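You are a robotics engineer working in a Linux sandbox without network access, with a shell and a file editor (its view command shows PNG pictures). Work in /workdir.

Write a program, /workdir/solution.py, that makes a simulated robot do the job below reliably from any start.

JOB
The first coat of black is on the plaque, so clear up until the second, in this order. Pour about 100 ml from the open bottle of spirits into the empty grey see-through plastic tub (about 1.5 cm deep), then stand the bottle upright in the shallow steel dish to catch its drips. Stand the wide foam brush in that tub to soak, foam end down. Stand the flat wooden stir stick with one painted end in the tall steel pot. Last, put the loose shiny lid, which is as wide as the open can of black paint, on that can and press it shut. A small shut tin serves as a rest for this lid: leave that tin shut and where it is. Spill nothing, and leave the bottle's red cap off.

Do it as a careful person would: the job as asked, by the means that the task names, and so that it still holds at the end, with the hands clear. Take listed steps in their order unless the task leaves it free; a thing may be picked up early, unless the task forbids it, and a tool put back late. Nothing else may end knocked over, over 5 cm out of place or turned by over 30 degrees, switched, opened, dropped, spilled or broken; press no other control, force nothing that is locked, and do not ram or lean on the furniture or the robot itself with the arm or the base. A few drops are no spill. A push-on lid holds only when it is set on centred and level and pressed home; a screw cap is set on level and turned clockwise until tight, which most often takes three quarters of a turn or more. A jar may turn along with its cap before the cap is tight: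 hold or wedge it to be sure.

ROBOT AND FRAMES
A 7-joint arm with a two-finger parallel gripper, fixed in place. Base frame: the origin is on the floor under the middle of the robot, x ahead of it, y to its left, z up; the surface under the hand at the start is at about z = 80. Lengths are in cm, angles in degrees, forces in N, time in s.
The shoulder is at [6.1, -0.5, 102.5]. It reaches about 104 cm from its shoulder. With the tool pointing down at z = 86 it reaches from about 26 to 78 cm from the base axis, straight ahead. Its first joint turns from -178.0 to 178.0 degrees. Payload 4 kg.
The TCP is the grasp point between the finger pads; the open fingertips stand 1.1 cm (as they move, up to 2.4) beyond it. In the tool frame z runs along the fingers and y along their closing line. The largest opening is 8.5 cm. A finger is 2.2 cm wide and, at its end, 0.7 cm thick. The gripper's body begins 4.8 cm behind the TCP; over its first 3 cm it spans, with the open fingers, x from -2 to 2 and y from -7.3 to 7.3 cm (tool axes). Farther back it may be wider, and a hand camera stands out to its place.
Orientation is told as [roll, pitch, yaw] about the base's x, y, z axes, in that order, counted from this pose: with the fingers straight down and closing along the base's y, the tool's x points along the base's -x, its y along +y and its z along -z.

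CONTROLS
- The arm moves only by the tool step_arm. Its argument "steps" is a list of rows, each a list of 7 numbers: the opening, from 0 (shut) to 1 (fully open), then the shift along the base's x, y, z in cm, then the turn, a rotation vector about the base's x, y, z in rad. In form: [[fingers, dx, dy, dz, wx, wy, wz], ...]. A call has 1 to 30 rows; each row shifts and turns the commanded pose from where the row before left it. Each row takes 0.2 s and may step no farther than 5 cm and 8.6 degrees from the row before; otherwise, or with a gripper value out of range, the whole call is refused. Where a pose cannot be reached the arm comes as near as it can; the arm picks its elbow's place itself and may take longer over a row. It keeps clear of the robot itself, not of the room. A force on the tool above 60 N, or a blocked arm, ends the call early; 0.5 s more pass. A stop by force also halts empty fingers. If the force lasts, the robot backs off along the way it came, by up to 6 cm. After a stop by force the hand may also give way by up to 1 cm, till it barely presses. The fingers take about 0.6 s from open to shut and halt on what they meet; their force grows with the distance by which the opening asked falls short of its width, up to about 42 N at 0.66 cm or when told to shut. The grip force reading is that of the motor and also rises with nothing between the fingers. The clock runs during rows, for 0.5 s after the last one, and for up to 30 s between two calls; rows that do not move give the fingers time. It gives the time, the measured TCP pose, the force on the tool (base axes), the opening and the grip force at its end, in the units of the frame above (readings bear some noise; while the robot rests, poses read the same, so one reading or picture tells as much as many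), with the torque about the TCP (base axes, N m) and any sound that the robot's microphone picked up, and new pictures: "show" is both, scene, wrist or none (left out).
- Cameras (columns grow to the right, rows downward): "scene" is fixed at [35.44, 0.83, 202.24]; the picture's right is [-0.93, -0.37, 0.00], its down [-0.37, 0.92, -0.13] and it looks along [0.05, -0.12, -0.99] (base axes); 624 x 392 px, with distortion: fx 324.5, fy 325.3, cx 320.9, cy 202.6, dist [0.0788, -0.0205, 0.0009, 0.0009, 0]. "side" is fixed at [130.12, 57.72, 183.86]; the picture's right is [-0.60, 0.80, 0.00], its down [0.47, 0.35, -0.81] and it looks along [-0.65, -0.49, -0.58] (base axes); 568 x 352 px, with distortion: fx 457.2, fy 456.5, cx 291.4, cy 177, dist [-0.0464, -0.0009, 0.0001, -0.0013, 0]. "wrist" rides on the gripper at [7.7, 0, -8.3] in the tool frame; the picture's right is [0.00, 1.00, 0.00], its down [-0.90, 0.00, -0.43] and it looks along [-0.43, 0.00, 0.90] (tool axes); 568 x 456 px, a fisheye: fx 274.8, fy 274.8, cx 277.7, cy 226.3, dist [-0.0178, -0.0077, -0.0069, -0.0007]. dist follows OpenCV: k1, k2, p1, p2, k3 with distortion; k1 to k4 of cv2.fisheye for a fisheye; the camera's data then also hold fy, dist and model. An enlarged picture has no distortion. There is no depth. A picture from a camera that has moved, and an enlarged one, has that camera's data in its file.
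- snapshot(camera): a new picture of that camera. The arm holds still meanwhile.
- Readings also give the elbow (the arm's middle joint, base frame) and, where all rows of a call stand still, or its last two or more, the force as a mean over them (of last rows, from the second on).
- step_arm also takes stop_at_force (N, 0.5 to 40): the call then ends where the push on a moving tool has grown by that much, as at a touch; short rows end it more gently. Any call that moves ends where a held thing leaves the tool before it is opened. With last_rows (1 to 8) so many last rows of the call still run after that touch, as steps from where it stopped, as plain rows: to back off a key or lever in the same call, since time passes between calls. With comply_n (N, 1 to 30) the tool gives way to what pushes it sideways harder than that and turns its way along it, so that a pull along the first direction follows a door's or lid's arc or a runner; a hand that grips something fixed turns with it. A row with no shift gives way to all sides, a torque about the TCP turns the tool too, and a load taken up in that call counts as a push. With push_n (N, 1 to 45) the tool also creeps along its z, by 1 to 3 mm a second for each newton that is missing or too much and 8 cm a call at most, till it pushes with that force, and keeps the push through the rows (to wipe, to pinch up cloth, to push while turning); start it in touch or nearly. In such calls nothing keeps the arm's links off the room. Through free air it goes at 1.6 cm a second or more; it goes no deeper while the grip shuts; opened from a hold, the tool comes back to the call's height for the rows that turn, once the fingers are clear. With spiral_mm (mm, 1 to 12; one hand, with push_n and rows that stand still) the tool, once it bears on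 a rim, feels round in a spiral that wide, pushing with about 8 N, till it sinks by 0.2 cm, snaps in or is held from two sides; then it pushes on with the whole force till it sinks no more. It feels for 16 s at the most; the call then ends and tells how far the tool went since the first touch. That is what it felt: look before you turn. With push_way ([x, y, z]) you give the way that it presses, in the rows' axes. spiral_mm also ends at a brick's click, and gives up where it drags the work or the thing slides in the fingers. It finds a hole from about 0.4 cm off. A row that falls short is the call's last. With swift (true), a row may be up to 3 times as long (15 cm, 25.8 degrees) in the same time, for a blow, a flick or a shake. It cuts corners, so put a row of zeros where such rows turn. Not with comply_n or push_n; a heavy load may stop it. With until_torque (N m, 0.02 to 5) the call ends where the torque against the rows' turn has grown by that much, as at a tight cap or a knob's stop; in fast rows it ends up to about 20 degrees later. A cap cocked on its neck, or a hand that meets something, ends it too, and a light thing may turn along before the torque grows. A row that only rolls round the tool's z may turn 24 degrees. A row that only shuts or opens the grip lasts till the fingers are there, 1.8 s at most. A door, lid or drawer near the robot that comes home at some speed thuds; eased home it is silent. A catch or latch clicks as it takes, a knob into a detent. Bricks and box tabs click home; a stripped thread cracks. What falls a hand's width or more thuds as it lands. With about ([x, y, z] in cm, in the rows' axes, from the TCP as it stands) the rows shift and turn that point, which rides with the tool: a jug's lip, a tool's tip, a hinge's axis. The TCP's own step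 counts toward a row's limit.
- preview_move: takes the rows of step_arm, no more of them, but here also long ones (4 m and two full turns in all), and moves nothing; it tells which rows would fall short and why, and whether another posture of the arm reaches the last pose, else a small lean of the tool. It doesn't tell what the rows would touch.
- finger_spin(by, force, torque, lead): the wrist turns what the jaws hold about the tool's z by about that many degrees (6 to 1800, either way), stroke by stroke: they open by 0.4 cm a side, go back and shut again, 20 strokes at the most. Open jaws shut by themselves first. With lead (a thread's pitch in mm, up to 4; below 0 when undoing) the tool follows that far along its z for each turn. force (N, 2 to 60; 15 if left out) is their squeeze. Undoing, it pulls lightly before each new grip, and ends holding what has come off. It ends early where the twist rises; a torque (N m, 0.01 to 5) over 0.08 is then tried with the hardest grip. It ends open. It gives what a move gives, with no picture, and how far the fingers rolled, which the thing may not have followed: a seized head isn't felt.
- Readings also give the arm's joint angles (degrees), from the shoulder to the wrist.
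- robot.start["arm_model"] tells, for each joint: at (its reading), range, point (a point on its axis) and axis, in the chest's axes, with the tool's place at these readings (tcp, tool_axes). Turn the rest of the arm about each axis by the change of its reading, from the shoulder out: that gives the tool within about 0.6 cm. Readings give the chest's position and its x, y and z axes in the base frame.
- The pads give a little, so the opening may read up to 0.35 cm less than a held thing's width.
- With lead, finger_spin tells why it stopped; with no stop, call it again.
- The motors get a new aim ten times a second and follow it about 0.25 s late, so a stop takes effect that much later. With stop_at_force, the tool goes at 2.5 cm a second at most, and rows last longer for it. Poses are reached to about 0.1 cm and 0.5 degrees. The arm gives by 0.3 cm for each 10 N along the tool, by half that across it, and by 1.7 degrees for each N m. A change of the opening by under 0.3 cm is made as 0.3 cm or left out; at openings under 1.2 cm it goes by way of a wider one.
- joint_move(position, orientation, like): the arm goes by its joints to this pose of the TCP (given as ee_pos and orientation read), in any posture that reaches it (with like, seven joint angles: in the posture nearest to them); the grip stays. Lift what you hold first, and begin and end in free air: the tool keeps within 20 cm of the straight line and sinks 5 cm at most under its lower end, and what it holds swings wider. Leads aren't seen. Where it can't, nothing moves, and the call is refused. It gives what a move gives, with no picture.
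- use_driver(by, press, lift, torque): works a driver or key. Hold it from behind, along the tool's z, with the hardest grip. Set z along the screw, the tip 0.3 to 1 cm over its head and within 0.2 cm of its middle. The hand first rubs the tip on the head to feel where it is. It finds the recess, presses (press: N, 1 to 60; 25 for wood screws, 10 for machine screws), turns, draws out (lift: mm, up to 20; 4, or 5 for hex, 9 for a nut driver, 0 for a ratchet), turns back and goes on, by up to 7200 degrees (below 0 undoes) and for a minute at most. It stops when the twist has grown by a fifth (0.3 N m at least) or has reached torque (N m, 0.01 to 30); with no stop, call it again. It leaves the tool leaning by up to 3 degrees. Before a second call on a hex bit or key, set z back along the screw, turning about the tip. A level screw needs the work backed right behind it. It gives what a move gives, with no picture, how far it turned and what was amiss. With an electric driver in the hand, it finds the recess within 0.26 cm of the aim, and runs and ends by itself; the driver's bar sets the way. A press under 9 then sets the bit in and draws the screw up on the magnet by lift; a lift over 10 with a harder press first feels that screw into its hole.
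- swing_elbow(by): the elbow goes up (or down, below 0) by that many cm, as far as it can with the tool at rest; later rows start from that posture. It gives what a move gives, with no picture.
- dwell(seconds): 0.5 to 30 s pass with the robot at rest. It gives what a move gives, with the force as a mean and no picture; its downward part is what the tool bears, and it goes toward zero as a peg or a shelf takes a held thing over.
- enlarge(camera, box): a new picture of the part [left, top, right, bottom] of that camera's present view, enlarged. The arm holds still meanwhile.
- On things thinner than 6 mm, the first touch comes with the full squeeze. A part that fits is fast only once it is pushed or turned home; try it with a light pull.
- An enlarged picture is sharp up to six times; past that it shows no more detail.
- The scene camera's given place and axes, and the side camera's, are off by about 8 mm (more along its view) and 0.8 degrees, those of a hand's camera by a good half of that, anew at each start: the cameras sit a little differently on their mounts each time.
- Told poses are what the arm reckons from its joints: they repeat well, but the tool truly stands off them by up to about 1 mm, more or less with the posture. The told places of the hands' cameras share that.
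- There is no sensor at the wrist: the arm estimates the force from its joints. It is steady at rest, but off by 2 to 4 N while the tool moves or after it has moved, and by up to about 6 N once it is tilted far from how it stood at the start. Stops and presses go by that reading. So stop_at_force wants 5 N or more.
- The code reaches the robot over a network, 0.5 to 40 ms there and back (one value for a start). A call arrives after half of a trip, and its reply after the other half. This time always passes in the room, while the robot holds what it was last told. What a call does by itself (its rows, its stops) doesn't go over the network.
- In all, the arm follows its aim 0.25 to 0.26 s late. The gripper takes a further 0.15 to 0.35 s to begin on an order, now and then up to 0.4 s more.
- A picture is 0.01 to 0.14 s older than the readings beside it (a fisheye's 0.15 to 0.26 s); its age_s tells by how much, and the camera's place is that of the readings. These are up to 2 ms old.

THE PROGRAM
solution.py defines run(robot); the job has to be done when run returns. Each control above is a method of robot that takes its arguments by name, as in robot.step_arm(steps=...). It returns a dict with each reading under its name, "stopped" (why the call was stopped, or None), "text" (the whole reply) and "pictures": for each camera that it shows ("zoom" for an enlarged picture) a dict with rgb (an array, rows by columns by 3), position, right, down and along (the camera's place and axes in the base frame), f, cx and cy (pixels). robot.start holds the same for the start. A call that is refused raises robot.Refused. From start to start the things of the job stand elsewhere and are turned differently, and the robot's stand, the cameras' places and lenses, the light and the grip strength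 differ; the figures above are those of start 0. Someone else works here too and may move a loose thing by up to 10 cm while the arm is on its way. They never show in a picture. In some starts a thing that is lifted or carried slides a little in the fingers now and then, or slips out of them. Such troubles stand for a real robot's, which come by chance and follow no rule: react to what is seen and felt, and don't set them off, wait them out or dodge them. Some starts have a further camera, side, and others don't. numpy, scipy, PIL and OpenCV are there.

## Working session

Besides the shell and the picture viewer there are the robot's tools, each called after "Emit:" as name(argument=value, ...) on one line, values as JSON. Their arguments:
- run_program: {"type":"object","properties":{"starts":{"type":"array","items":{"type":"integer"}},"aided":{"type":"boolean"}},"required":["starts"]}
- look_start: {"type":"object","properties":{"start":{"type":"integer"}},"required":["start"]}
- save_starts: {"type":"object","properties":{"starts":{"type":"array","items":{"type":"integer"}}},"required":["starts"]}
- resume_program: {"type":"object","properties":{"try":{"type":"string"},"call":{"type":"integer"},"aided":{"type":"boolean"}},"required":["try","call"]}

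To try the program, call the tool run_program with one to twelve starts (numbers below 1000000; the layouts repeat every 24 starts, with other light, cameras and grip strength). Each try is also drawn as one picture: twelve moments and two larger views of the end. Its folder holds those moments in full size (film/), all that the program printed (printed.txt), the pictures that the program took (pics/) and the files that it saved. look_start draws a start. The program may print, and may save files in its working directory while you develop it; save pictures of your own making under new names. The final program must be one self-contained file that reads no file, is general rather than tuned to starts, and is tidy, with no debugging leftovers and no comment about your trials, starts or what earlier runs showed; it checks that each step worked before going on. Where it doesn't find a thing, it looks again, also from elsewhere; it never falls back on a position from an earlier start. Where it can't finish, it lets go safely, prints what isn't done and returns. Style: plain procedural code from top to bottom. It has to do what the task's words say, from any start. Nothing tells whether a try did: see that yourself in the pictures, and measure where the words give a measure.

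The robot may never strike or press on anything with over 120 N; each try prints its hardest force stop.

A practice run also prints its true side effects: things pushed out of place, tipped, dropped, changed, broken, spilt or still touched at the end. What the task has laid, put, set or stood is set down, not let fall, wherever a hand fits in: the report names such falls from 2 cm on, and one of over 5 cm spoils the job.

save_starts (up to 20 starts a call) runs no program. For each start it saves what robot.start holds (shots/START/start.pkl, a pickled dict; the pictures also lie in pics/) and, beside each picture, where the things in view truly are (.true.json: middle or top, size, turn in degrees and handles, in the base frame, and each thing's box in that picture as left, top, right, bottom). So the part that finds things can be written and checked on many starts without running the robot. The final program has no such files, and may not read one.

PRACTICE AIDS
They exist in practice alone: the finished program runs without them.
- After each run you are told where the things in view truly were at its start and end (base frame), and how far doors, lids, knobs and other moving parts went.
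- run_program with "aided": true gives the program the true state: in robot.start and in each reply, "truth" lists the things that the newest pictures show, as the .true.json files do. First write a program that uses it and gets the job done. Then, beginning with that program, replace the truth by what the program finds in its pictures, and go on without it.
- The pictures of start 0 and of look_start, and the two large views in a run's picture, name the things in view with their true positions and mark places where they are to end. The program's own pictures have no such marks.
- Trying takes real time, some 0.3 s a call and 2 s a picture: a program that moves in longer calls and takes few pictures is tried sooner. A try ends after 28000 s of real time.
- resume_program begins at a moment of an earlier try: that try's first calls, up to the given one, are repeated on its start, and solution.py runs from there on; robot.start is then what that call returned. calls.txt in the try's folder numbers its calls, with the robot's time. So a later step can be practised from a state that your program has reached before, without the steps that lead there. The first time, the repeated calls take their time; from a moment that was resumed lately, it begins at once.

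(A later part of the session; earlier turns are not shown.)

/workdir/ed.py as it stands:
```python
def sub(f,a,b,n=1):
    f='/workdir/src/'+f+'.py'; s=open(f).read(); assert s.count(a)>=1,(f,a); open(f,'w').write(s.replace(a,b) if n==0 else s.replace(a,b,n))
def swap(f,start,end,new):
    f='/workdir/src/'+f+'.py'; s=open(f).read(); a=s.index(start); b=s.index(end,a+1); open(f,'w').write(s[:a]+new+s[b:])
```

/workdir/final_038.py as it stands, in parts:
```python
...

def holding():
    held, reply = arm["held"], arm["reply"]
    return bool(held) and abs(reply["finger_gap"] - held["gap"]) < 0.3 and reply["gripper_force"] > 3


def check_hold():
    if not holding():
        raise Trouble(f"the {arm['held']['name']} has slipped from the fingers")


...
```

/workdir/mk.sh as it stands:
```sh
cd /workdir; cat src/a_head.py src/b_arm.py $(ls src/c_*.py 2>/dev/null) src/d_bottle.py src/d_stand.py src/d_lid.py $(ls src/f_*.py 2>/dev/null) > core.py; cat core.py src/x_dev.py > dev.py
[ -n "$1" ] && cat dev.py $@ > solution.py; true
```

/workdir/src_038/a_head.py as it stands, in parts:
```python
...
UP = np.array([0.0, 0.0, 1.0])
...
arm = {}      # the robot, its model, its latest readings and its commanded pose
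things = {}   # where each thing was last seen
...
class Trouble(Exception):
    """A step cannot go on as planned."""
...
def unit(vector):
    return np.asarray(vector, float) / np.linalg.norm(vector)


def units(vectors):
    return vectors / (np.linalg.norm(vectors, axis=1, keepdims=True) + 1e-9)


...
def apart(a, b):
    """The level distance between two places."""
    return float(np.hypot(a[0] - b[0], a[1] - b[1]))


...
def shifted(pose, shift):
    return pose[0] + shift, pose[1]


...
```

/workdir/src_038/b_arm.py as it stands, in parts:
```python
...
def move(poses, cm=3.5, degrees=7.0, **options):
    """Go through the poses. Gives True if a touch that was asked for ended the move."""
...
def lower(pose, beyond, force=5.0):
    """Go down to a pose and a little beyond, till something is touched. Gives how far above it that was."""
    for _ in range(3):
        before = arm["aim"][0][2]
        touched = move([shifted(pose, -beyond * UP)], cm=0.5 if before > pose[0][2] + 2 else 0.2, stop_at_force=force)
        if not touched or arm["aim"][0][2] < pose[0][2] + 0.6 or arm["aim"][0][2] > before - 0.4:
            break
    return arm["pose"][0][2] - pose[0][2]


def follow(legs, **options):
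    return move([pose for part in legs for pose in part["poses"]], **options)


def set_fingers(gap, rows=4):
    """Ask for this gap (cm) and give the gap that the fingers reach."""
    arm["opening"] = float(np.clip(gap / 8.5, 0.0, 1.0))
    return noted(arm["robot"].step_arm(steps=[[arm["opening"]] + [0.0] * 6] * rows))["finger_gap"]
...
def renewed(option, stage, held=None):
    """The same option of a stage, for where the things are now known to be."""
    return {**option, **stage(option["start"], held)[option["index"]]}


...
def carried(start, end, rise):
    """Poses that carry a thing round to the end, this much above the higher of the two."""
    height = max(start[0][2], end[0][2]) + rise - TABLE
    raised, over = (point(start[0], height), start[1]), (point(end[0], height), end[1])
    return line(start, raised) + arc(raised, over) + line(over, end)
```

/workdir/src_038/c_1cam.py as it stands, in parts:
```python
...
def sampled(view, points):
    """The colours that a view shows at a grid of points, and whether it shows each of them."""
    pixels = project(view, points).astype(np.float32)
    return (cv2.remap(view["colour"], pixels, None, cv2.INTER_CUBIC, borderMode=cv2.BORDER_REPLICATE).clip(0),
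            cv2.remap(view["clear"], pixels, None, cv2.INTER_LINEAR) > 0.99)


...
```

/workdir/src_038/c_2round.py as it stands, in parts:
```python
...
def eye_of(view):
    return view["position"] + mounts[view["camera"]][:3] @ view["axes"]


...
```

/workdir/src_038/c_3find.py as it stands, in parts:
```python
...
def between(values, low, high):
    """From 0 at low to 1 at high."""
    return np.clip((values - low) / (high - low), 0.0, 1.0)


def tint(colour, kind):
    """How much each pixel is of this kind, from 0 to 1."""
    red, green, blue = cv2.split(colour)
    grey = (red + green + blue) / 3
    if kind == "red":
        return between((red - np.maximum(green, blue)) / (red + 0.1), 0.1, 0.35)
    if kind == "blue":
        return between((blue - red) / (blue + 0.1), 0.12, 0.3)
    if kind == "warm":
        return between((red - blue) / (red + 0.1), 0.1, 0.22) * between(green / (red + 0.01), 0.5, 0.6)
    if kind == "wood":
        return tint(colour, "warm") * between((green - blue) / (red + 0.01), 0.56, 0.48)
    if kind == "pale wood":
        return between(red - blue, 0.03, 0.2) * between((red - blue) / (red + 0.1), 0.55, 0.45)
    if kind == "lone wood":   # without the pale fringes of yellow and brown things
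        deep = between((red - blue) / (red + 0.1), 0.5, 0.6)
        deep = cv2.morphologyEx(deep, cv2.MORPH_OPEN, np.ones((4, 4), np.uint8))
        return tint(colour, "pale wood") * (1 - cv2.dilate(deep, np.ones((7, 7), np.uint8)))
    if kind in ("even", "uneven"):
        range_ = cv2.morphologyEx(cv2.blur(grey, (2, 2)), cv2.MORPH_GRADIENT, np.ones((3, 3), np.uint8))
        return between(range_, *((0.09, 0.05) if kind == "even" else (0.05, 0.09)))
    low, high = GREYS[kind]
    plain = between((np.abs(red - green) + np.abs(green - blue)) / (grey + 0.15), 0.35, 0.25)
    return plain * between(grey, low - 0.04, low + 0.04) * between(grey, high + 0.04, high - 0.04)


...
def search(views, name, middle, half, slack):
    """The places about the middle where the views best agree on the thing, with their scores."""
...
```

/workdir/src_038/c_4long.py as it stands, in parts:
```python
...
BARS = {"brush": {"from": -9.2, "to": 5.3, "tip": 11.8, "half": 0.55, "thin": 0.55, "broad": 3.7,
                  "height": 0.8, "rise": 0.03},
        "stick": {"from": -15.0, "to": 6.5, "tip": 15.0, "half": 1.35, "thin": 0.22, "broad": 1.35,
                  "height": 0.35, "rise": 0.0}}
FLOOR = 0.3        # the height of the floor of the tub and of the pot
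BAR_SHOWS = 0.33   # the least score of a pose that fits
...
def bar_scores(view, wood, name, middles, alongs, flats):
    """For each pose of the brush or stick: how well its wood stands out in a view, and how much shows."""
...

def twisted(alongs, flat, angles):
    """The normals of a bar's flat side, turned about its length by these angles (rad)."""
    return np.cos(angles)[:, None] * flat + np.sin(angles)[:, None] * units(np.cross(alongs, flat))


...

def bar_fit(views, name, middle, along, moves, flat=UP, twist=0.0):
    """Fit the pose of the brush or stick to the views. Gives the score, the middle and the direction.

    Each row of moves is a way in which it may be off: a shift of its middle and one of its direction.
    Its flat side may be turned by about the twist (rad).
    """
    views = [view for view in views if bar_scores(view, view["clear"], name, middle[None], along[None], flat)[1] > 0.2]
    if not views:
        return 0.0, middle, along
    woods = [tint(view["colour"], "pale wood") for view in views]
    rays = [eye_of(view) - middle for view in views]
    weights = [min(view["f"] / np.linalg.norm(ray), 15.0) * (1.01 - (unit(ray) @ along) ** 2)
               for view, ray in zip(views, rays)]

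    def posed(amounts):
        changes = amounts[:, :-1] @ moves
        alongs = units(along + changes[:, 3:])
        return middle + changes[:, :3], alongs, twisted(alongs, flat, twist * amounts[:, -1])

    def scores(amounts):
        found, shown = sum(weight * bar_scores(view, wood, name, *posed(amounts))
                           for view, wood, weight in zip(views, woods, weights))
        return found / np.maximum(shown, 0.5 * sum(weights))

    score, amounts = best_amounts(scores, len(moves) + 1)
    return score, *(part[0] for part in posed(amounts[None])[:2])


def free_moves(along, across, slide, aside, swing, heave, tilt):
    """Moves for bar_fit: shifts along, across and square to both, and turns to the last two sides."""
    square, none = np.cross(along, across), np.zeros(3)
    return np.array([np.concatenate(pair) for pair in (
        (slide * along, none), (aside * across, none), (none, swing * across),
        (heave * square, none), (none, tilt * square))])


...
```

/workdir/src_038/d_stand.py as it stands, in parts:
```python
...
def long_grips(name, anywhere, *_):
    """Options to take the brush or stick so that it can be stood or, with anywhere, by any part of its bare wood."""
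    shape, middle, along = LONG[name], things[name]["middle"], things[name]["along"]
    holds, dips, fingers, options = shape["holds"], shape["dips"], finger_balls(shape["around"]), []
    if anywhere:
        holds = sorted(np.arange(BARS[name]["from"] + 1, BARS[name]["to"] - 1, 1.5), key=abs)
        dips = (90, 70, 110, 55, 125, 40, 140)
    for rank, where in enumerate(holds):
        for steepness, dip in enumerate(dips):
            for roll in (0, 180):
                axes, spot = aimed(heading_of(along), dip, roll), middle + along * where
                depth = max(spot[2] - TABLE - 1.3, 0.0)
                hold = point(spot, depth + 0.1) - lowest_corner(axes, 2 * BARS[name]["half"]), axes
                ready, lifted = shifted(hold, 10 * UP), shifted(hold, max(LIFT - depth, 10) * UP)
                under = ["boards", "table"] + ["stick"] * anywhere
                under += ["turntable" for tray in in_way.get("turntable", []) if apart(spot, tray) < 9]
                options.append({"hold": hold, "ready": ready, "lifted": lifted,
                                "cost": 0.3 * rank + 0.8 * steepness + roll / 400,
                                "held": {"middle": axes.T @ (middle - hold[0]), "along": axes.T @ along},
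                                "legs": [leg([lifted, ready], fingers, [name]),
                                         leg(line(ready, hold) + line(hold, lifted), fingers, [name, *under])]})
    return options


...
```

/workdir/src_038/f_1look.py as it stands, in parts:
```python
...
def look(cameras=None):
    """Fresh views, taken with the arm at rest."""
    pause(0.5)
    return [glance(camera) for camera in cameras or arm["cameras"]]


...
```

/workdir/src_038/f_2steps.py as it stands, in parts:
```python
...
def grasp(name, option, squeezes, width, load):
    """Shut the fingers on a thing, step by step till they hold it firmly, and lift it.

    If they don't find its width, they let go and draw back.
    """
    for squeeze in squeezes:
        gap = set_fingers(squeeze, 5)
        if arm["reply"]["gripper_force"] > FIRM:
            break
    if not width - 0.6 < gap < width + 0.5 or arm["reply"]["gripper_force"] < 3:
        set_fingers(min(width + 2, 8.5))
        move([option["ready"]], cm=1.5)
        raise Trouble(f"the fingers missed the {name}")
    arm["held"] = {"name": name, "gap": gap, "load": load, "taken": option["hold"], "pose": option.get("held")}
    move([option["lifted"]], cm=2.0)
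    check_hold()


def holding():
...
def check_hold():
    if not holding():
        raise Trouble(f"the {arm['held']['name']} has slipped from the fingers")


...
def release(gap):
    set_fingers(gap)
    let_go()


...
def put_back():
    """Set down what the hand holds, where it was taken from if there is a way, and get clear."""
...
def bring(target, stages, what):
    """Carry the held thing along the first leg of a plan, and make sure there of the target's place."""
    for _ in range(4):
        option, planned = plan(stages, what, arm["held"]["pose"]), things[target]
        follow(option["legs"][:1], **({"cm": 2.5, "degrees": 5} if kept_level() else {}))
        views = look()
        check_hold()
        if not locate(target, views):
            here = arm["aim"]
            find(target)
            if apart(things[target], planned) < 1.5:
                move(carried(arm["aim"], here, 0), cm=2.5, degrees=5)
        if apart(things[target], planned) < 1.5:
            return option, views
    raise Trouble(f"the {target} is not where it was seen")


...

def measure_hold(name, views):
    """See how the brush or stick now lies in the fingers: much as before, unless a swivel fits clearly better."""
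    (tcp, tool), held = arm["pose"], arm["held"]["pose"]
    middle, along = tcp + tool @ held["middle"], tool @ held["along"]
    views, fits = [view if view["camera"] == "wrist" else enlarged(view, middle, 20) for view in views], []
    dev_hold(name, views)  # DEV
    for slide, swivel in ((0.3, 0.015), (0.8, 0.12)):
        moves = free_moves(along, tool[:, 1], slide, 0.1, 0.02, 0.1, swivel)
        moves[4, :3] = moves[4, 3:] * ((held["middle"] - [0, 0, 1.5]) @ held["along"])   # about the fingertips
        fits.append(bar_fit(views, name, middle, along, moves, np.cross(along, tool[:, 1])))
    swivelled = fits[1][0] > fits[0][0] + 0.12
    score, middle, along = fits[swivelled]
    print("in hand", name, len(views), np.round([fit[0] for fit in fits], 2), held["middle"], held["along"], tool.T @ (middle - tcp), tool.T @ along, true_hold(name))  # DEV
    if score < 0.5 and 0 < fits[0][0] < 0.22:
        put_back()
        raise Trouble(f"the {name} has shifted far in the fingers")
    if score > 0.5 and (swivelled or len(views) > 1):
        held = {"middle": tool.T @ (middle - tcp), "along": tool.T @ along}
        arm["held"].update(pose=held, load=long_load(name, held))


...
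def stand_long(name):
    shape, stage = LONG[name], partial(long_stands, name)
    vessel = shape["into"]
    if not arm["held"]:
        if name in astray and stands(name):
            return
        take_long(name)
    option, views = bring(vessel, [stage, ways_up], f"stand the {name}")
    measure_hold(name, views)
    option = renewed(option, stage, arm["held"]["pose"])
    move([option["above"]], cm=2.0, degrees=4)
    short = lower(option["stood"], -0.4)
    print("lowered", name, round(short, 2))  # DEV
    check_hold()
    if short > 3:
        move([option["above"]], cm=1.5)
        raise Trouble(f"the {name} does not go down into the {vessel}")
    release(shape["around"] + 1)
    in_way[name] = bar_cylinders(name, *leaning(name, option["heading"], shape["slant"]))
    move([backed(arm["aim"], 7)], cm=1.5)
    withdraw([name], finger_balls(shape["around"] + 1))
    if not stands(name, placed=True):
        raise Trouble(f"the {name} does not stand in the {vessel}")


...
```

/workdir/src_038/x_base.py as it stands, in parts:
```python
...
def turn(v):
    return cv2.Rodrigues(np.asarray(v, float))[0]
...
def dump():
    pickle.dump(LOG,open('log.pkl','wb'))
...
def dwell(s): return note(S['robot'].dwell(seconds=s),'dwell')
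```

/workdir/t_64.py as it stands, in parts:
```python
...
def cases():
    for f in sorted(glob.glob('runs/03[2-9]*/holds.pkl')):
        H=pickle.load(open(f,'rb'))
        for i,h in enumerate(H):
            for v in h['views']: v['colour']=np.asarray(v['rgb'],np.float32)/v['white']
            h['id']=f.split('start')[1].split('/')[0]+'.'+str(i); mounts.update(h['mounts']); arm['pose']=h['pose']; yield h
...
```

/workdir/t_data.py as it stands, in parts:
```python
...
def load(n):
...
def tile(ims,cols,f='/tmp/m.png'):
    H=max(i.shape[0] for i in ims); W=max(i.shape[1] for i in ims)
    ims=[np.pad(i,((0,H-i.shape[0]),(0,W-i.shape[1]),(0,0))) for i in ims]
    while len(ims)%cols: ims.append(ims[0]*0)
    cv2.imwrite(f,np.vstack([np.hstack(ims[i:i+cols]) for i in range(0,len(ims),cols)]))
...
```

```bash
cd /workdir && cat ed.py && python - <<'E'
from ed import *
sub('c_4long','''FLOOR = 0.3 ''','''# The black part of each, seen from the side: places along it, each with half its thickness there.
BLACK_PARTS = {"brush": [(5.3, 1.05), (9.9, 1.05), (11.8, 0.2)], "stick": [(6.5, 0.22), (15.0, 0.22)]}
FLOOR = 0.3 ''')
sub('c_4long','''def twisted(alongs''','''def outline_scores(view, dark, name, middles, alongs, flats):
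    """For each pose of the brush or stick: how well its black part's outline stands out, and how much shows."""
    profile = BLACK_PARTS[name] + [(at, -half) for at, half in BLACK_PARTS[name][::-1]]
    left, right = (np.array([(*corner, side * BARS[name]["broad"]) for corner in profile]) for side in (-1, 1))
    edges = np.vstack([left, right, left]), np.vstack([np.roll(left, 1, 0), np.roll(right, 1, 0), right])
    wide, eye = units(np.cross(alongs, flats)), eye_of(view)
    starts, ends = (middles[:, None] - eye + part @ np.stack([alongs, np.cross(wide, alongs), wide], 1) for part in edges)
    normals = np.cross(starts, ends)
    sides = normals @ starts.transpose(0, 2, 1)
    lengths = np.linalg.norm(normals, axis=2) * ((sides.max(2) < 1e-6) | (sides.min(2) > -1e-6))
    outwards = units(-normals * np.sign(sides.sum(2, keepdims=True)))
    points = np.stack([eye + starts + share * (ends - starts) + offset * outwards
                       for offset in (-0.12, -0.4, 0.12, 0.4) for share in (0.15, 0.38, 0.62, 0.85)], 1)
    values, shown = (part.reshape(len(middles), 2, 8, -1)
                     for part in sampled(dict(view, colour=dark), points.reshape(len(middles), -1, 3)))
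    weights = shown.all(1) * (lengths / (8 * lengths.sum(1, keepdims=True) + 1e-9))[:, None]
    return np.array([((values[:, 0] - values[:, 1]) * weights).sum((1, 2)), weights.sum((1, 2))])


def twisted(alongs''')
swap('c_4long','def bar_fit(','    def posed(amounts)','''def bar_fit(views, name, middle, along, moves, flat=UP, twist=0.0, outlined=False):
    """Fit the pose of the brush or stick to the views. Gives the score, the middle and the direction.

    Each row of moves is a way in which it may be off: a shift of its middle and one of its direction.
    Its flat side may be turned by about the twist (rad). It is fitted by its wood and, if outlined, its black part.
    """
    cues = []
    for view in views:
        ray = eye_of(view) - middle
        sharpness = min(view["f"] / np.linalg.norm(ray), 15.0)
        kinds = [(bar_scores, "pale wood", 1.01 - (unit(ray) @ along) ** 2)] + [(outline_scores, "ink", 0.7)] * outlined
        cues += [(partial(scoring, view, tint(view["colour"], kind), name), sharpness * weight)
                 for scoring, kind, weight in kinds
                 if scoring(view, view["clear"], name, middle[None], along[None], flat)[1] > 0.2]
    if not cues:
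        return 0.0, middle, along

''')
sub('c_4long','''        found, shown = sum(weight * bar_scores(view, wood, name, *posed(amounts))
                           for view, wood, weight in zip(views, woods, weights))
        return found / np.maximum(shown, 0.5 * sum(weights))''','''        found, shown = sum(weight * scoring(*posed(amounts)) for scoring, weight in cues)
        return found / np.maximum(shown, 0.5 * sum(weight for _, weight in cues))''')
sub('c_3find','''    if kind == "warm":''','''    if kind == "ink":
        return between(colour.max(2), 0.5, 0.25)
    if kind == "warm":''')
sub('a_head','np.linalg.norm(vectors, axis=1, keepdims=True)','np.linalg.norm(vectors, axis=-1, keepdims=True)')
E
sed -n 1,24p src/c_3find.py; sh mk.sh; cat > t_84.py <<'E'
from t_64 import *
cv2.setNumThreads(1)
def holdfit(views,name,held,pose,slide,swivel):
    tcp,tool=pose; middle, along = tcp + tool @ held["middle"], tool @ held["along"]
    moves = free_moves(along, tool[:, 1], slide, 0.1, 0.02, 0.1, swivel)
    moves[4, :3] = moves[4, 3:] * ((held["middle"] - [0, 0, 1.5]) @ held["along"])
    s,m,a=bar_fit(views,name,middle,along,moves,np.cross(along,tool[:,1]),swivel,True)
    return s,tool.T@(m-tcp),tool.T@a
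def swivelled(held,deg,slide=0):
    R=turn([0,1,0],deg); p=np.array([0,0,1.5]); a=R@held['along']
    return {'middle':p+R@(held['middle']-p)+slide*a,'along':a}
if __name__=='__main__':
  rng=np.random.default_rng(0); R=[]
  for i,h in enumerate(cases()):
    name=h['name']; T=h['truth']; deg,sl=rng.choice([-1,1])*rng.uniform(8,20),rng.normal(0,.5)
    if not T or (name=='brush' and len(T)<2) or i%2!=int(sys.argv[1]): continue
    held=h['held']['pose']
    for views in [h['views']]+([h['views'][:2]] if len(h['views'])>2 else []):
      for k,prior in enumerate((held,swivelled(held,deg,sl))):
        F=[holdfit(views,name,prior,h['pose'],*p) for p in((.3,.015),(.8,.15))]
        R.append(dict(id=h['id'],name=name,n=len(views),k=k,prior=prior,held=held,F=F,T=T))
  pickle.dump(R,open(f'/tmp/hf{sys.argv[1]}.pkl','wb'))
E
(python t_84.py 0 & python t_84.py 1; wait) 2>&1 | tail
```

```text
def sub(f,a,b,n=1):
    f='/workdir/src/'+f+'.py'; s=open(f).read(); assert s.count(a)>=1,(f,a); open(f,'w').write(s.replace(a,b) if n==0 else s.replace(a,b,n))
def swap(f,start,end,new):
    f='/workdir/src/'+f+'.py'; s=open(f).read(); a=s.index(start); b=s.index(end,a+1); open(f,'w').write(s[:a]+new+s[b:])


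# The colours that each shows: kind, inner and outer radius, height, and the share of it to expect there.
LOOKS = {"turntable": [("wood", 12.0, 13.0, 7.2, 0.7)],
         "dish": [("grey", 5.5, 7.0, 4.0, 0.4)],
         "bottle": [("blue", 3.3, 4.1, 13.2, 0.25), ("red", 1.2, 2.0, 21.7, 0.2),
                    ("pale", 4.5, 8.0, 0.0, 0.3)],
         "can": [("black", 0.0, 5.2, 10.8, 0.5)],
         "pot": [("dark", 0.0, 3.4, 10.5, 0.7)],
         "tub": [("grey", 0.0, 4.5, 9.45, 0.8), ("even", 0.0, 4.0, 9.45, 0.8)],
         "lid": [("bright", 0.0, 4.0, 8.1, 0.15), ("uneven", 2.5, 4.4, 8.1, 0.5)],
         "cap": [("red", 0.0, 1.3, 2.1, 0.8), ("pale", 2.5, 4.0, 0.0, 0.4)]}
GREYS = {"black": (-9, 0.22), "dark": (0.04, 0.45), "grey": (0.33, 0.78), "pale": (0.6, 9), "bright": (0.8, 9)}
# The least likeness at which each counts as found, and the least score of an outline that clearly fits.
LIKELY = {"turntable": 0.45, "dish": 0.45, "bottle": 0.12, "can": 0.5, "pot": 0.5, "tub": 0.42, "lid": 0.42, "cap": 0.4}
CLEAR = {"dish": 0.18, "bottle": 0.12, "can": 0.2, "pot": 0.18, "tub": 0.14, "lid": 0.18}
COARSE = 0.3


def between(values, low, high):
    """From 0 at low to 1 at high."""
    return np.clip((values - low) / (high - low), 0.0, 1.0)
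```

```bash
cd /workdir && cat > t_85.py <<'E'
import pickle,numpy as np
np.set_printoptions(suppress=True,precision=2,linewidth=180)
R=pickle.load(open('/tmp/hf0.pkl','rb'))+pickle.load(open('/tmp/hf1.pkl','rb'))
def err(r,m,a):
    if r['name']=='brush': return np.linalg.norm(m+8.35*a-r['T'][1])
    # stick: true direction from grip point to true centre
    h=r['held']; s=(h['middle']-[0,0,1.5])@h['along']; g=h['middle']-s*h['along']
    return np.linalg.norm(m+15*a-h['middle']-15*h['along'])
for name in('brush','stick'):
  for side in (1,-1):
    for n in (1,2,3):
      for k in (0,1):
        S=[r for r in R if r['name']==name and r['n']==n and r['k']==k and r['held']['along'][0]*side>0 and not (r['id'].startswith('167') and r['id']!='167.0')]
        if not S: continue
        X=np.array([[err(r,r['prior']['middle'],r['prior']['along']),r['F'][0][0],err(r,*r['F'][0][1:]),r['F'][1][0],err(r,*r['F'][1][1:])] for r in S])
        q=lambda c,p: np.percentile(c,p)
        print(name,'tip' if side>0 else 'butt',n,k,len(S),'prior',q(X[:,0],[50,90]),'tight s',q(X[:,1],[0,10,50]),'e',q(X[:,2],[50,90]),'loose s',q(X[:,3],[0,10,50]),'e',q(X[:,4],[50,90]),'gain',q(X[:,3]-X[:,1],[10,50,90]))
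E
python t_85.py
```

```text
brush tip 1 0 51 prior [0.31 0.8 ] tight s [0.35 0.7  0.85] e [0.26 0.56] loose s [0.43 0.73 0.85] e [0.25 0.73] gain [-0.    0.    0.04]
brush tip 1 1 51 prior [2.78 3.98] tight s [0.   0.31 0.52] e [2.51 4.07] loose s [0.   0.73 0.86] e [0.26 0.68] gain [0.11 0.35 0.59]
brush tip 2 0 32 prior [0.31 0.9 ] tight s [0.33 0.55 0.69] e [0.26 0.62] loose s [0.48 0.59 0.72] e [0.28 0.57] gain [-0.    0.01  0.1 ]
brush tip 2 1 32 prior [3.14 3.91] tight s [0.1  0.22 0.35] e [2.77 3.84] loose s [0.46 0.58 0.71] e [0.24 0.62] gain [0.16 0.33 0.53]
brush tip 3 0 12 prior [0.35 0.95] tight s [0.44 0.51 0.63] e [0.16 0.58] loose s [0.52 0.54 0.63] e [0.18 0.3 ] gain [-0.    0.    0.01]
brush tip 3 1 12 prior [3.33 4.03] tight s [0.11 0.12 0.29] e [3.21 4.24] loose s [0.52 0.53 0.62] e [0.15 0.55] gain [0.21 0.35 0.61]
brush butt 1 0 24 prior [0.21 3.34] tight s [0.   0.36 0.75] e [0.7  3.15] loose s [0.   0.43 0.78] e [0.81 1.02] gain [-0.    0.    0.17]
brush butt 1 1 24 prior [3.03 4.24] tight s [0.  0.  0.7] e [2.65 4.45] loose s [0.   0.   0.76] e [0.84 3.41] gain [0.   0.09 0.2 ]
brush butt 2 0 11 prior [0.26 1.45] tight s [0.16 0.32 0.51] e [0.55 1.02] loose s [0.17 0.32 0.53] e [0.47 1.23] gain [-0.    0.    0.02]
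brush butt 2 1 11 prior [3.6  5.07] tight s [0.08 0.09 0.16] e [3.77 4.75] loose s [0.23 0.42 0.59] e [0.6  2.66] gain [0.08 0.29 0.48]
brush butt 3 0 6 prior [0.2  6.77] tight s [0.05 0.3  0.58] e [0.25 6.65] loose s [0.06 0.3  0.59] e [0.33 8.54] gain [-0.    0.    0.02]
brush butt 3 1 6 prior [ 4.71 10.19] tight s [0.03 0.03 0.1 ] e [ 4.53 10.31] loose s [0.08 0.31 0.63] e [0.18 8.2 ] gain [0.18 0.44 0.57]
stick tip 1 0 44 prior [0. 0.] tight s [0.67 0.9  0.98] e [0.22 0.62] loose s [0.68 0.92 0.98] e [0.43 1.37] gain [-0.    0.    0.01]
stick tip 1 1 44 prior [4.96 7.19] tight s [0.39 0.49 0.66] e [3.96 5.69] loose s [0.68 0.89 0.98] e [0.48 1.19] gain [0.07 0.26 0.47]
stick tip 2 0 28 prior [0. 0.] tight s [0.41 0.52 0.64] e [0.5  1.22] loose s [0.42 0.56 0.69] e [0.69 2.17] gain [-0.    0.01  0.07]
stick tip 2 1 28 prior [4.84 6.54] tight s [0.2  0.23 0.36] e [4.14 5.82] loose s [0.44 0.5  0.67] e [0.88 2.01] gain [0.13 0.3  0.39]
stick tip 3 0 12 prior [0. 0.] tight s [0.39 0.49 0.6 ] e [0.39 1.17] loose s [0.49 0.53 0.62] e [0.48 1.85] gain [0.   0.01 0.05]
stick tip 3 1 12 prior [4.85 6.1 ] tight s [0.13 0.18 0.27] e [4.31 5.94] loose s [0.48 0.54 0.61] e [0.34 1.86] gain [0.22 0.31 0.55]
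stick butt 1 0 24 prior [0. 0.] tight s [0.52 0.62 0.81] e [0.3 0.7] loose s [0.51 0.67 0.83] e [0.37 1.16] gain [-0.    0.    0.06]
stick butt 1 1 24 prior [4.58 6.7 ] tight s [0.   0.11 0.4 ] e [4.24 6.26] loose s [0.23 0.34 0.73] e [0.88 1.48] gain [0.03 0.19 0.61]
stick butt 2 0 12 prior [0. 0.] tight s [0.31 0.38 0.47] e [0.53 1.24] loose s [0.34 0.39 0.46] e [1.24 3.48] gain [-0.01  0.01  0.05]
stick butt 2 1 12 prior [4.52 5.71] tight s [0.01 0.08 0.23] e [4.56 5.62] loose s [0.29 0.36 0.49] e [0.94 2.13] gain [0.19 0.27 0.35]
stick butt 3 0 4 prior [0. 0.] tight s [0.43 0.44 0.49] e [0.64 1.05] loose s [0.43 0.45 0.51] e [0.73 1.23] gain [0.   0.02 0.02]
stick butt 3 1 4 prior [4.32 5.19] tight s [0.07 0.08 0.12] e [4.08 4.56] loose s [0.43 0.44 0.48] e [0.67 1.2 ] gain [0.27 0.38 0.44]
```

```bash
cd /workdir && python - <<'E'
from ed import *
sub('f_2steps','''            if apart(things[target], planned) < 1.5:
                move(carried(arm["aim"], here, 0), cm=2.5, degrees=5)
''','''            if apart(things[target], planned) < 1.5:
                move(carried(arm["aim"], here, 0), cm=2.5, degrees=5)
                views = look()
''')
sub('f_2steps','''((0.3, 0.015), (0.8, 0.12)):''','''((0.3, 0.015), (0.8, 0.15)):''')
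sub('f_2steps','''np.cross(along, tool[:, 1])))
    swivelled = fits[1][0] > fits[0][0] + 0.12''','''np.cross(along, tool[:, 1]), swivel, outlined=True))
    swivelled = fits[1][0] > fits[0][0] + 0.07''')
sub('f_2steps','if score < 0.5 and 0 < fits[0][0] < 0.22:','if score < 0.4 and 0 < fits[0][0] < 0.22:')
sub('f_2steps','if score > 0.5 and (swivelled or','if score > 0.4 and (swivelled or')
sub('f_2steps','''    (tcp, tool), held = arm["pose"], arm["held"]["pose"]
    middle, along = tcp + tool @ held["middle"]''','''    check_hold()
    (tcp, tool), held = arm["pose"], arm["held"]["pose"]
    middle, along = tcp + tool @ held["middle"]''')
swap('f_2steps','''    measure_hold(name, views)
    option = renewed(option, stage''','''    release(shape["around"] + 1)''','''    for _ in range(3):
        measure_hold(name, views)
        option, before = renewed(option, stage, arm["held"]["pose"]), arm["aim"][0]
        move([option["above"]], cm=2.0, degrees=4)
        if np.linalg.norm(arm["aim"][0] - before) < 1.0:
            break
        views = look()
    move([shifted(option["stood"], 0.4 * UP)], cm=0.5, stop_at_force=5.0)
    print("lowered", name, round(arm["pose"][0][2] - option["stood"][0][2], 2))  # DEV
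    check_hold()
    if arm["pose"][0][2] > option["stood"][0][2] + 3:
        move([shifted(option["above"], 3 * UP)], cm=1.5)
        put_back()
        raise Trouble(f"the {name} does not go down into the {vessel}")
''')
sub('d_stand','roll / 400','roll / 150')
E
grep -n "lower(" src/[a-f]*_*.py; sh fin.sh
```

```text
src/b_arm.py:214:def lower(pose, beyond, force=5.0):
src/f_2steps.py:100:    lower((point(arm["aim"][0], 1.5), arm["aim"][1]), 0.0)
src/f_2steps.py:260:    if not -1.0 < lower(option["stood"], 1.5, 6.0) < 2.5:
src/f_2steps.py:302:    lower(option["hold"], 0.6)
src/f_2steps.py:440:    lower(option["touch"], 0.8)
unused []
2067 lines; long: [(889, 122)]
```

```bash
cd /workdir && d=runs/038_start177; tail -62 $d/calls.txt | grep -v snapshot | tr '\n' ';' | cut -c1-1500; echo; ls $d/pics | grep png | tail -32 | tr '\n' ' '; ls $d $d/film
```

```text
388 577.6 s dwell;392 582.4 s dwell;396 587.6 s step_arm;397 590.8 s joint_move;398 593.8 s joint_move;399 596.8 s joint_move;400 599.8 s joint_move;401 602.3 s joint_move;402 603.3 s dwell;406 607.3 s step_arm;407 608.3 s dwell;411 609.4 s step_arm;412 610.1 s step_arm;413 611.4 s step_arm;414 613.3 s step_arm;415 614.6 s step_arm;416 615.6 s dwell;417 622.5 s step_arm;418 625.0 s step_arm;419 626.0 s dwell;423 626.4 s enlarge;424 626.5 s enlarge;425 628.3 s step_arm;426 629.3 s dwell;430 630.8 s step_arm;431 631.5 s step_arm;432 632.6 s step_arm;433 634.3 s step_arm;434 640.8 s step_arm;435 644.7 s step_arm;436 646.9 s step_arm;437 648.6 s step_arm;438 651.9 s joint_move;439 655.0 s joint_move;440 658.0 s joint_move;441 659.0 s dwell;445 661.1 s step_arm;446 663.8 s step_arm;447 665.9 s step_arm;448 666.8 s step_arm;449 668.1 s step_arm;

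402_wrist.png 403_scene.png 404_side.png 405_zoom.png 406_zoom.png 413_wrist.png 414_scene.png 415_side.png 416_wrist.png 420_wrist.png 421_scene.png 422_side.png 424_wrist.png 425_scene.png 426_side.png 434_wrist.png 435_scene.png 436_side.png 439_wrist.png 440_scene.png 441_side.png 451_wrist.png 452_scene.png 453_side.png 454_zoom.png 455_zoom.png 458_wrist.png 459_scene.png 460_side.png 473_wrist.png 474_scene.png 475_side.png runs/038_start177:
calls.txt
film
film.png
pics
printed.txt
solution.py

runs/038_start177/film:
00_0s.png
01_75s.png
02_108s.png
03_184s.png
04_283s.png
05_326s.png
06_395s.png
07_444s.png
08_526s.png
09_603s.png
10_626s.png
11_668s.png
```

```bash
cd /workdir && python - <<'E'
import glob,re
for d in sorted(glob.glob('runs/03[0237]_*')):
    try: L=open(d+'/spy.txt').read().splitlines()
    except: continue
    for nm in ('lid',):
      idx=[i for i,l in enumerate(L) if l.startswith(f"# grasp ('{nm}'") or l.startswith(f"# grip ('{nm}'")]
      for i in idx:
        G=[re.search(r'gap=(\S+) g=(\S+)',l).groups() for l in L[i:i+22] if 'gap=' in l][:9]
        print(d[5:],' '.join(a+'/'+b for a,b in G))
E
python - <<'E'
import cv2,sys
sys.path.insert(0,'/workdir')
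from t_data import tile
d='/workdir/runs/038_start177/pics/'
tile([cv2.resize(cv2.imread(d+f+'.png'),(400,320)) for f in('439_wrist','451_wrist','454_zoom','455_zoom','458_wrist','473_wrist')],3)
E
```

```text
030_start48 0.68/31.8 0.68/31.6 0.68/31.9 0.68/31.8 0.68/31.8 0.68/32.2 0.68/31.7 0.68/32.0 2.0/0.4
030_start51 0.68/24.5 0.68/24.2 0.68/24.5 0.68/24.6 0.68/24.9 0.68/25.3 0.68/25.0 0.68/24.9 2.0/0.8
030_start52 0.69/42.7 0.69/42.8 0.69/42.7 0.69/43.0 0.69/42.7 0.69/42.7 0.69/42.4 0.69/42.7 2.0/0.7
030_start53 0.68/20.9 0.68/20.7 0.68/20.4 0.68/21.0 0.68/20.2 0.68/20.3 0.68/20.9 0.68/21.2 2.02/0.2
030_start54 0.71/28.6 0.71/28.6 0.71/29.2 0.71/28.9 0.71/29.1 0.71/28.8 0.71/29.3 0.71/28.9 1.99/0.2
030_start55 0.68/25.6 0.68/25.8 0.68/26.5 0.68/25.4 0.68/26.0 0.71/25.4 0.71/26.0 0.71/25.9 2.01/0.2
030_start56 0.68/30.0 0.68/29.7 0.68/29.7 0.68/29.8 0.68/29.5 0.68/29.4 0.68/29.9 0.68/29.7 2.01/0.1
030_start67 0.71/31.9 0.71/32.0 0.71/32.0 0.71/31.6 0.71/31.8 0.71/31.8 0.71/32.4 0.71/31.5 2.01/0.4
030_start69 0.72/29.6 0.72/30.0 0.67/29.8 0.67/30.1 0.67/29.6 0.67/30.0 0.67/29.7 0.67/30.2 1.99/0.3
030_start70 0.68/37.9 0.68/37.8 0.68/37.7 0.68/38.0 0.68/37.8 0.68/37.7 0.68/37.8 0.68/37.4 2.0/0.1
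030_start71 0.73/39.5 0.68/39.3 0.68/39.9 0.68/39.8 0.68/39.6 0.68/40.5 0.68/39.0 0.68/40.0 2.0/0.2
030_start75 0.67/26.6 0.67/26.5 0.67/26.7 0.67/26.8 0.67/27.1 0.67/26.7 0.67/27.0 0.67/26.9 1.99/0.6
032_start122 0.68/32.6 0.68/33.0 0.68/32.0 0.68/33.4 0.68/32.4 0.68/32.9 0.68/32.3 0.68/32.6 2.0/0.5
032_start129 0.73/29.8 0.73/29.6 0.73/29.8 0.68/29.4 0.68/30.2 0.73/29.1 0.73/29.6 0.73/29.9 0.73/29.6
032_start130 0.68/32.8 0.68/32.9 0.68/32.6 0.68/32.8 0.68/32.8 0.68/32.9 0.68/32.7 0.68/32.5 2.0/0.7
032_start131 0.69/38.8 0.72/38.7 0.72/38.2 0.72/39.1 0.72/38.7 0.72/38.1 0.72/38.8 0.72/39.1 0.72/38.7
032_start132 0.71/32.7 0.71/32.5 0.68/32.7 0.68/32.6 0.71/32.4 0.71/32.9 0.71/32.2 0.71/32.2 2.01/0.3
032_start133 0.68/24.7 0.68/23.9 0.68/25.1 0.68/25.0 0.72/24.7 0.72/24.4 0.72/24.4 0.72/25.2 2.02/0.0
032_start134 0.66/26.8 0.66/26.8 0.66/27.0 0.66/27.1 0.66/27.0 0.66/26.4 0.66/26.9 0.66/27.0 1.99/0.2
032_start137 0.72/31.1 0.72/31.8 0.68/31.8 0.68/31.9 0.68/31.3 0.68/32.1 0.68/31.3 0.68/31.8 1.99/0.1
032_start138 0.69/37.4 0.69/37.6 0.69/37.4 0.69/37.9 0.69/37.5 0.69/37.4 0.69/37.4 0.69/37.5 2.0/0.5
032_start140 0.73/42.0 0.69/42.8 0.69/42.4 0.69/42.6 0.69/42.6 0.69/42.5 0.69/42.1 0.69/42.9 2.01/0.4
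033_start135 0.67/40.6 0.67/40.5 0.67/40.4 0.67/40.5 0.67/40.8 0.67/41.0 0.67/40.5 0.67/41.1 0.67/40.5
033_start136 0.68/41.0 0.68/41.4 0.68/41.8 0.68/41.1 0.68/41.6 0.68/41.7 0.68/41.8 0.68/41.7 0.68/41.8
033_start141 0.67/40.7 0.67/40.3 0.67/40.2 0.67/40.6 0.67/40.8 0.67/40.0 0.67/40.4 0.67/40.7 0.67/40.9
033_start142 0.68/42.3 0.68/42.3 0.68/42.3 0.68/42.7 0.68/42.4 0.68/42.8 0.68/42.5 0.68/41.9 0.68/43.0
033_start143 0.71/41.0 0.68/41.2 0.71/40.7 0.71/40.5 0.68/41.1 0.71/41.0 0.71/40.6 0.71/40.4 0.71/40.9
033_start144 0.68/25.3 0.68/25.7 0.68/26.6 0.68/26.4 0.73/26.3 0.73/26.2 0.73/26.2 0.73/25.4 0.73/25.8
033_start146 0.72/35.7 0.72/35.9 0.72/35.5 0.72/35.8 0.72/35.8 0.72/35.3 0.72/35.4 0.72/35.6 0.72/35.5
033_start147 0.68/23.9 0.73/24.0 0.73/23.6 0.73/23.8 0.68/23.2 0.68/23.8 0.68/23.7 0.68/23.6 0.68/23.4
033_start148 0.68/36.0 0.68/35.4 0.68/35.8 0.68/36.0 0.68/35.8 0.68/35.4 0.68/36.4 0.68/36.1 0.68/35.3
033_start149 0.68/28.4 0.68/27.6 0.72/28.6 0.72/28.2 0.72/27.9 0.72/27.8 0.72/27.4 0.72/28.0 0.72/27.5
033_start151 0.69/30.9 0.69/30.9 0.69/31.0 0.69/31.1 0.69/30.5 0.69/31.3 0.69/31.6 0.69/30.8 0.69/31.4
037_start164 0.72/26.6 0.68/27.0 0.68/27.0 0.68/26.2 0.68/26.7 0.68/26.1 0.68/26.9 0.68/27.0 0.68/27.1
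037_start165 0.69/28.8 0.69/28.6 0.69/29.2 0.69/29.0 0.69/28.9 0.69/28.9 0.69/28.9 0.69/28.5 0.69/29.0
037_start166 0.68/39.9 0.68/39.6 0.68/39.8 0.68/39.5 0.68/40.0 0.68/39.5 0.68/39.7 0.68/39.3 0.68/39.8
037_start168 0.68/38.5 0.68/38.9 0.68/38.2 0.68/38.4 0.68/38.5 0.68/38.9 0.68/38.6 0.68/38.6 0.68/38.5
037_start170 0.73/29.2 0.73/29.8 0.73/29.6 0.73/29.8 0.73/29.8 0.73/30.0 0.73/29.8 0.73/30.2 0.73/29.8
037_start171 0.72/41.3 0.72/41.3 0.72/41.2 0.72/41.6 0.72/41.4 0.72/41.8 0.72/41.9 0.68/41.6 0.68/41.2
037_start172 0.68/23.8 0.68/23.5 0.68/24.3 0.68/23.7 0.68/24.0 0.68/23.8 0.68/23.7 0.68/23.6 0.68/23.6
037_start173 0.68/23.7 0.68/23.8 0.68/23.4 0.68/23.8 0.68/23.7 0.68/24.4 0.68/24.1 0.68/23.5 0.68/23.6
037_start174 0.68/40.3 0.68/40.3 0.68/40.1 0.68/40.9 0.68/40.6 0.68/40.2 0.68/40.8 0.68/41.0 0.68/40.8
037_start175 0.72/27.7 0.72/27.5 0.72/28.4 0.72/28.2 0.72/28.1 0.72/28.0 0.72/28.0 0.72/28.1 0.72/28.1
037_start176 0.68/27.0 0.68/27.1 0.68/27.1 0.68/27.0 0.68/26.8 0.68/26.9 0.68/26.5 0.68/26.3 0.68/26.3
```

View /tmp/m.png

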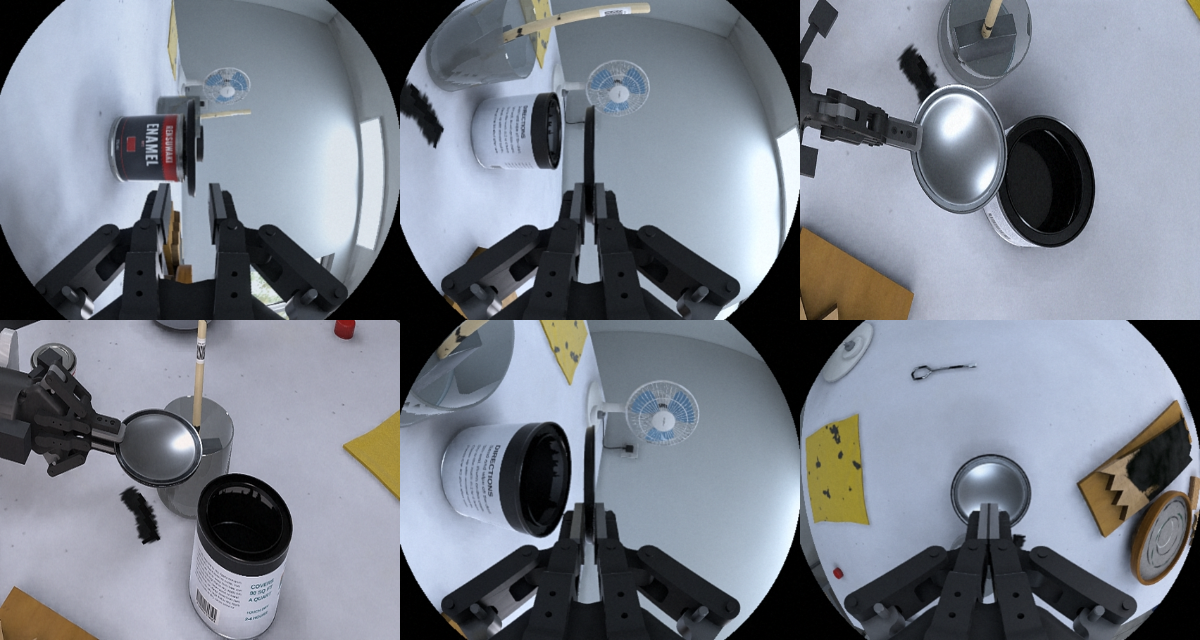

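```bash
cd /workdir && sed -n '408,417p' runs/038_start177/calls.txt; cat > solution.py <<'E'
def run(robot):
    r=robot.start
    print({k:v for k,v in r.items() if k in('ee_pos','finger_gap','gripper_force','contact_force','stopped','text')})
    for i in range(4):
        r=robot.dwell(seconds=0.5); print(r['finger_gap'],r['gripper_force'])
E
```

```text
408 608.3 s snapshot
409 608.3 s snapshot
410 608.4 s snapshot
411 609.4 s step_arm
412 610.1 s step_arm
413 611.4 s step_arm
414 613.3 s step_arm
415 614.6 s step_arm
416 615.6 s dwell
417 622.5 s step_arm
```

Emit:
resume_program(try="038_start177", call=415)

```text
start 177: the program ran to its end; ended at 619 s after 4 calls; force stops 0; side effects: black can/cap is still touched; picture: runs/039_start177/film.png
truly, at the start (base frame, cm): spirits bottle middle [60.8, -28.0, 92.1], turned -126.0 degrees; rinsing tub middle [48.1, -38.2, 84.7], turned -46.0 degrees; dish top [40.4, -2.3, 80.4], turned 102.0 degrees; wide foam brush middle [33.1, -50.4, 80.8], turned 33.0 degrees; stir stick middle [48.8, -18.8, 80.2], turned 52.0 degrees; brush pot middle [-0.3, -35.7, 85.2], turned -108.0 degrees; black enamel can middle [53.8, -52.7, 85.4], turned 109.0 degrees; black enamel can lid middle [23.3, -30.4, 87.9], turned -135.0 degrees; small enamel tin middle [23.3, -30.4, 83.5], turned -135.0 degrees
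truly, at the end (base frame, cm): spirits bottle middle [40.5, -2.2, 92.5], turned -109.0 degrees; rinsing tub middle [46.9, -39.5, 84.7], turned -47.0 degrees; dish top [40.4, -2.3, 80.4], turned 102.0 degrees; wide foam brush middle [46.6, -39.0, 92.2], turned -72.0 degrees; stir stick middle [-5.2, -35.6, 93.1], turned -2.0 degrees; brush pot middle [-0.3, -35.7, 85.2], turned -108.0 degrees; black enamel can middle [53.8, -52.7, 85.4], turned 109.0 degrees; black enamel can lid middle [23.4, -30.5, 93.9], turned -135.0 degrees; lid middle [23.3, -30.4, 87.3], turned -135.0 degrees; small enamel tin middle [23.3, -30.4, 83.5], turned -135.0 degrees; wide foam brush head middle [47.0, -40.4, 84.0]; steel parts dish middle [40.4, -2.3, 82.0], turned 102.0 degrees; turntable tray middle [10.3, -72.3, 85.1], turned to -0.0 degrees (shut 0.0, open 360.0)
truly, parts that move: desk fan vanes turns from 0 (shut) to 180 (open) degrees: 0 at the start, 0 to 0 on the way, 0 at the end; desk fan speed dial turns from 0 (shut) to 120 (open) degrees: 0 at the start, 0 to 0 on the way, 0 at the end; turntable tray turns from 0 (shut) to 360 (open) degrees: -0 at the start, -0 to -0 on the way, -0 at the end
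{'stopped': None, 'text': "time_s: 614.6\nee_pos: [17.1, -28.75, 93.94]\norientation: [89.9, 0.0, -105.7]\ncontact_force: [-0.6, -0.7, -0.3]\nft_torque: [-0.17, 0.13, 0.13]\nfinger_gap: 0.68\ngripper_force: 1.4\njoint angles: [-136.5, 58.9, -4.9, 136.4, 116.6, -79.1, 101.6]\nelbow: [-20.5, -24.4, 124.18]\njoints allow a turn about the tool's z of: [290.0, -130.0]\nchest position: [0.01, 0.02, 102.48]\nchest axes: [[1.0, 0.0, 0.0], [0.0, 1.0, 0.0], [0.0, 0.0, 1.0]]", 'ee_pos': [17.1, -28.75, 93.94], 'contact_force': [-0.6, -0.7, -0.3], 'finger_gap': 0.68, 'gripper_force': 1.4}
0.68 42.1
0.68 41.8
0.68 41.8
0.68 41.2
```

```bash
cd /workdir && python - <<'E'
from ed import *
swap('f_2steps','def holding():','def check_hold','''def holding():
    """Whether the fingers still stand as far apart as when they took hold, and short of what is asked of them."""
    held, gap = arm["held"], arm["reply"]["finger_gap"]
    return bool(held) and abs(gap - held["gap"]) < 0.3 and gap > 8.5 * arm["opening"] + 0.12


''')
sub('c_4long','''    wide, eye = units(np.cross(alongs, flats)), eye_of(view)
    starts, ends = (middles[:, None] - eye + part @ np.stack([alongs, np.cross(wide, alongs), wide], 1) for part in edges)
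''','''    wide, eye = units(np.cross(alongs, flats)), eye_of(view)
    axes = np.stack([alongs, np.cross(wide, alongs), wide], 1)
    starts, ends = (middles[:, None] - eye + corners @ axes for corners in edges)
''')
E
python - <<'E'
import glob,re
for nm in ('bottle','stick','brush'):
  G=[]
  for d in sorted(glob.glob('/workdir/runs/03[2367]_*')):
    try: L=open(d+'/spy.txt').read().splitlines()
    except: continue
    for i,l in enumerate(L):
        if l.startswith((f"# grasp ('{nm}'",f"# grip ('{nm}'")):
            g=[]
            for m in L[i+1:i+8]:
                if m.startswith('#'): break
                if 'gap=' in m: g.append(tuple(map(float,re.search(r'gap=(\S+) g=(\S+)',m).groups())))
            if g: G.append((g[-1],len(g)))
  print(nm,sorted(G)[:6],sorted(G)[-6:])
E
sh fin.sh; sh mk.sh src/e19.py
```

```text
bottle [((6.88, 27.6), 4), ((6.95, 17.3), 3), ((6.96, 18.1), 3), ((6.96, 20.4), 4), ((6.96, 21.7), 3), ((6.96, 24.3), 5)] [((7.13, 20.4), 3), ((7.13, 21.3), 3), ((7.13, 23.0), 4), ((7.13, 23.3), 3), ((7.15, 17.9), 3), ((7.17, 18.6), 3)]
stick [((2.26, 0.0), 2), ((2.66, 23.7), 2), ((2.66, 24.9), 2), ((2.66, 27.0), 2), ((2.67, 11.3), 2), ((2.67, 17.9), 2)] [((4.64, 0.1), 3), ((4.64, 0.1), 3), ((4.64, 0.1), 3), ((4.64, 0.2), 3), ((4.68, 0.1), 3), ((4.76, 0.1), 3)]
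brush [((0.0, 20.5), 2), ((0.0, 24.3), 2), ((1.07, 35.7), 2), ((1.07, 40.4), 3), ((1.07, 41.0), 2), ((1.07, 41.1), 2)] [((1.09, 28.8), 2), ((1.09, 29.9), 2), ((1.09, 39.9), 2), ((1.09, 40.7), 2), ((1.09, 40.7), 2), ((1.09, 43.2), 2)]
unused []
2069 lines; long: []
```

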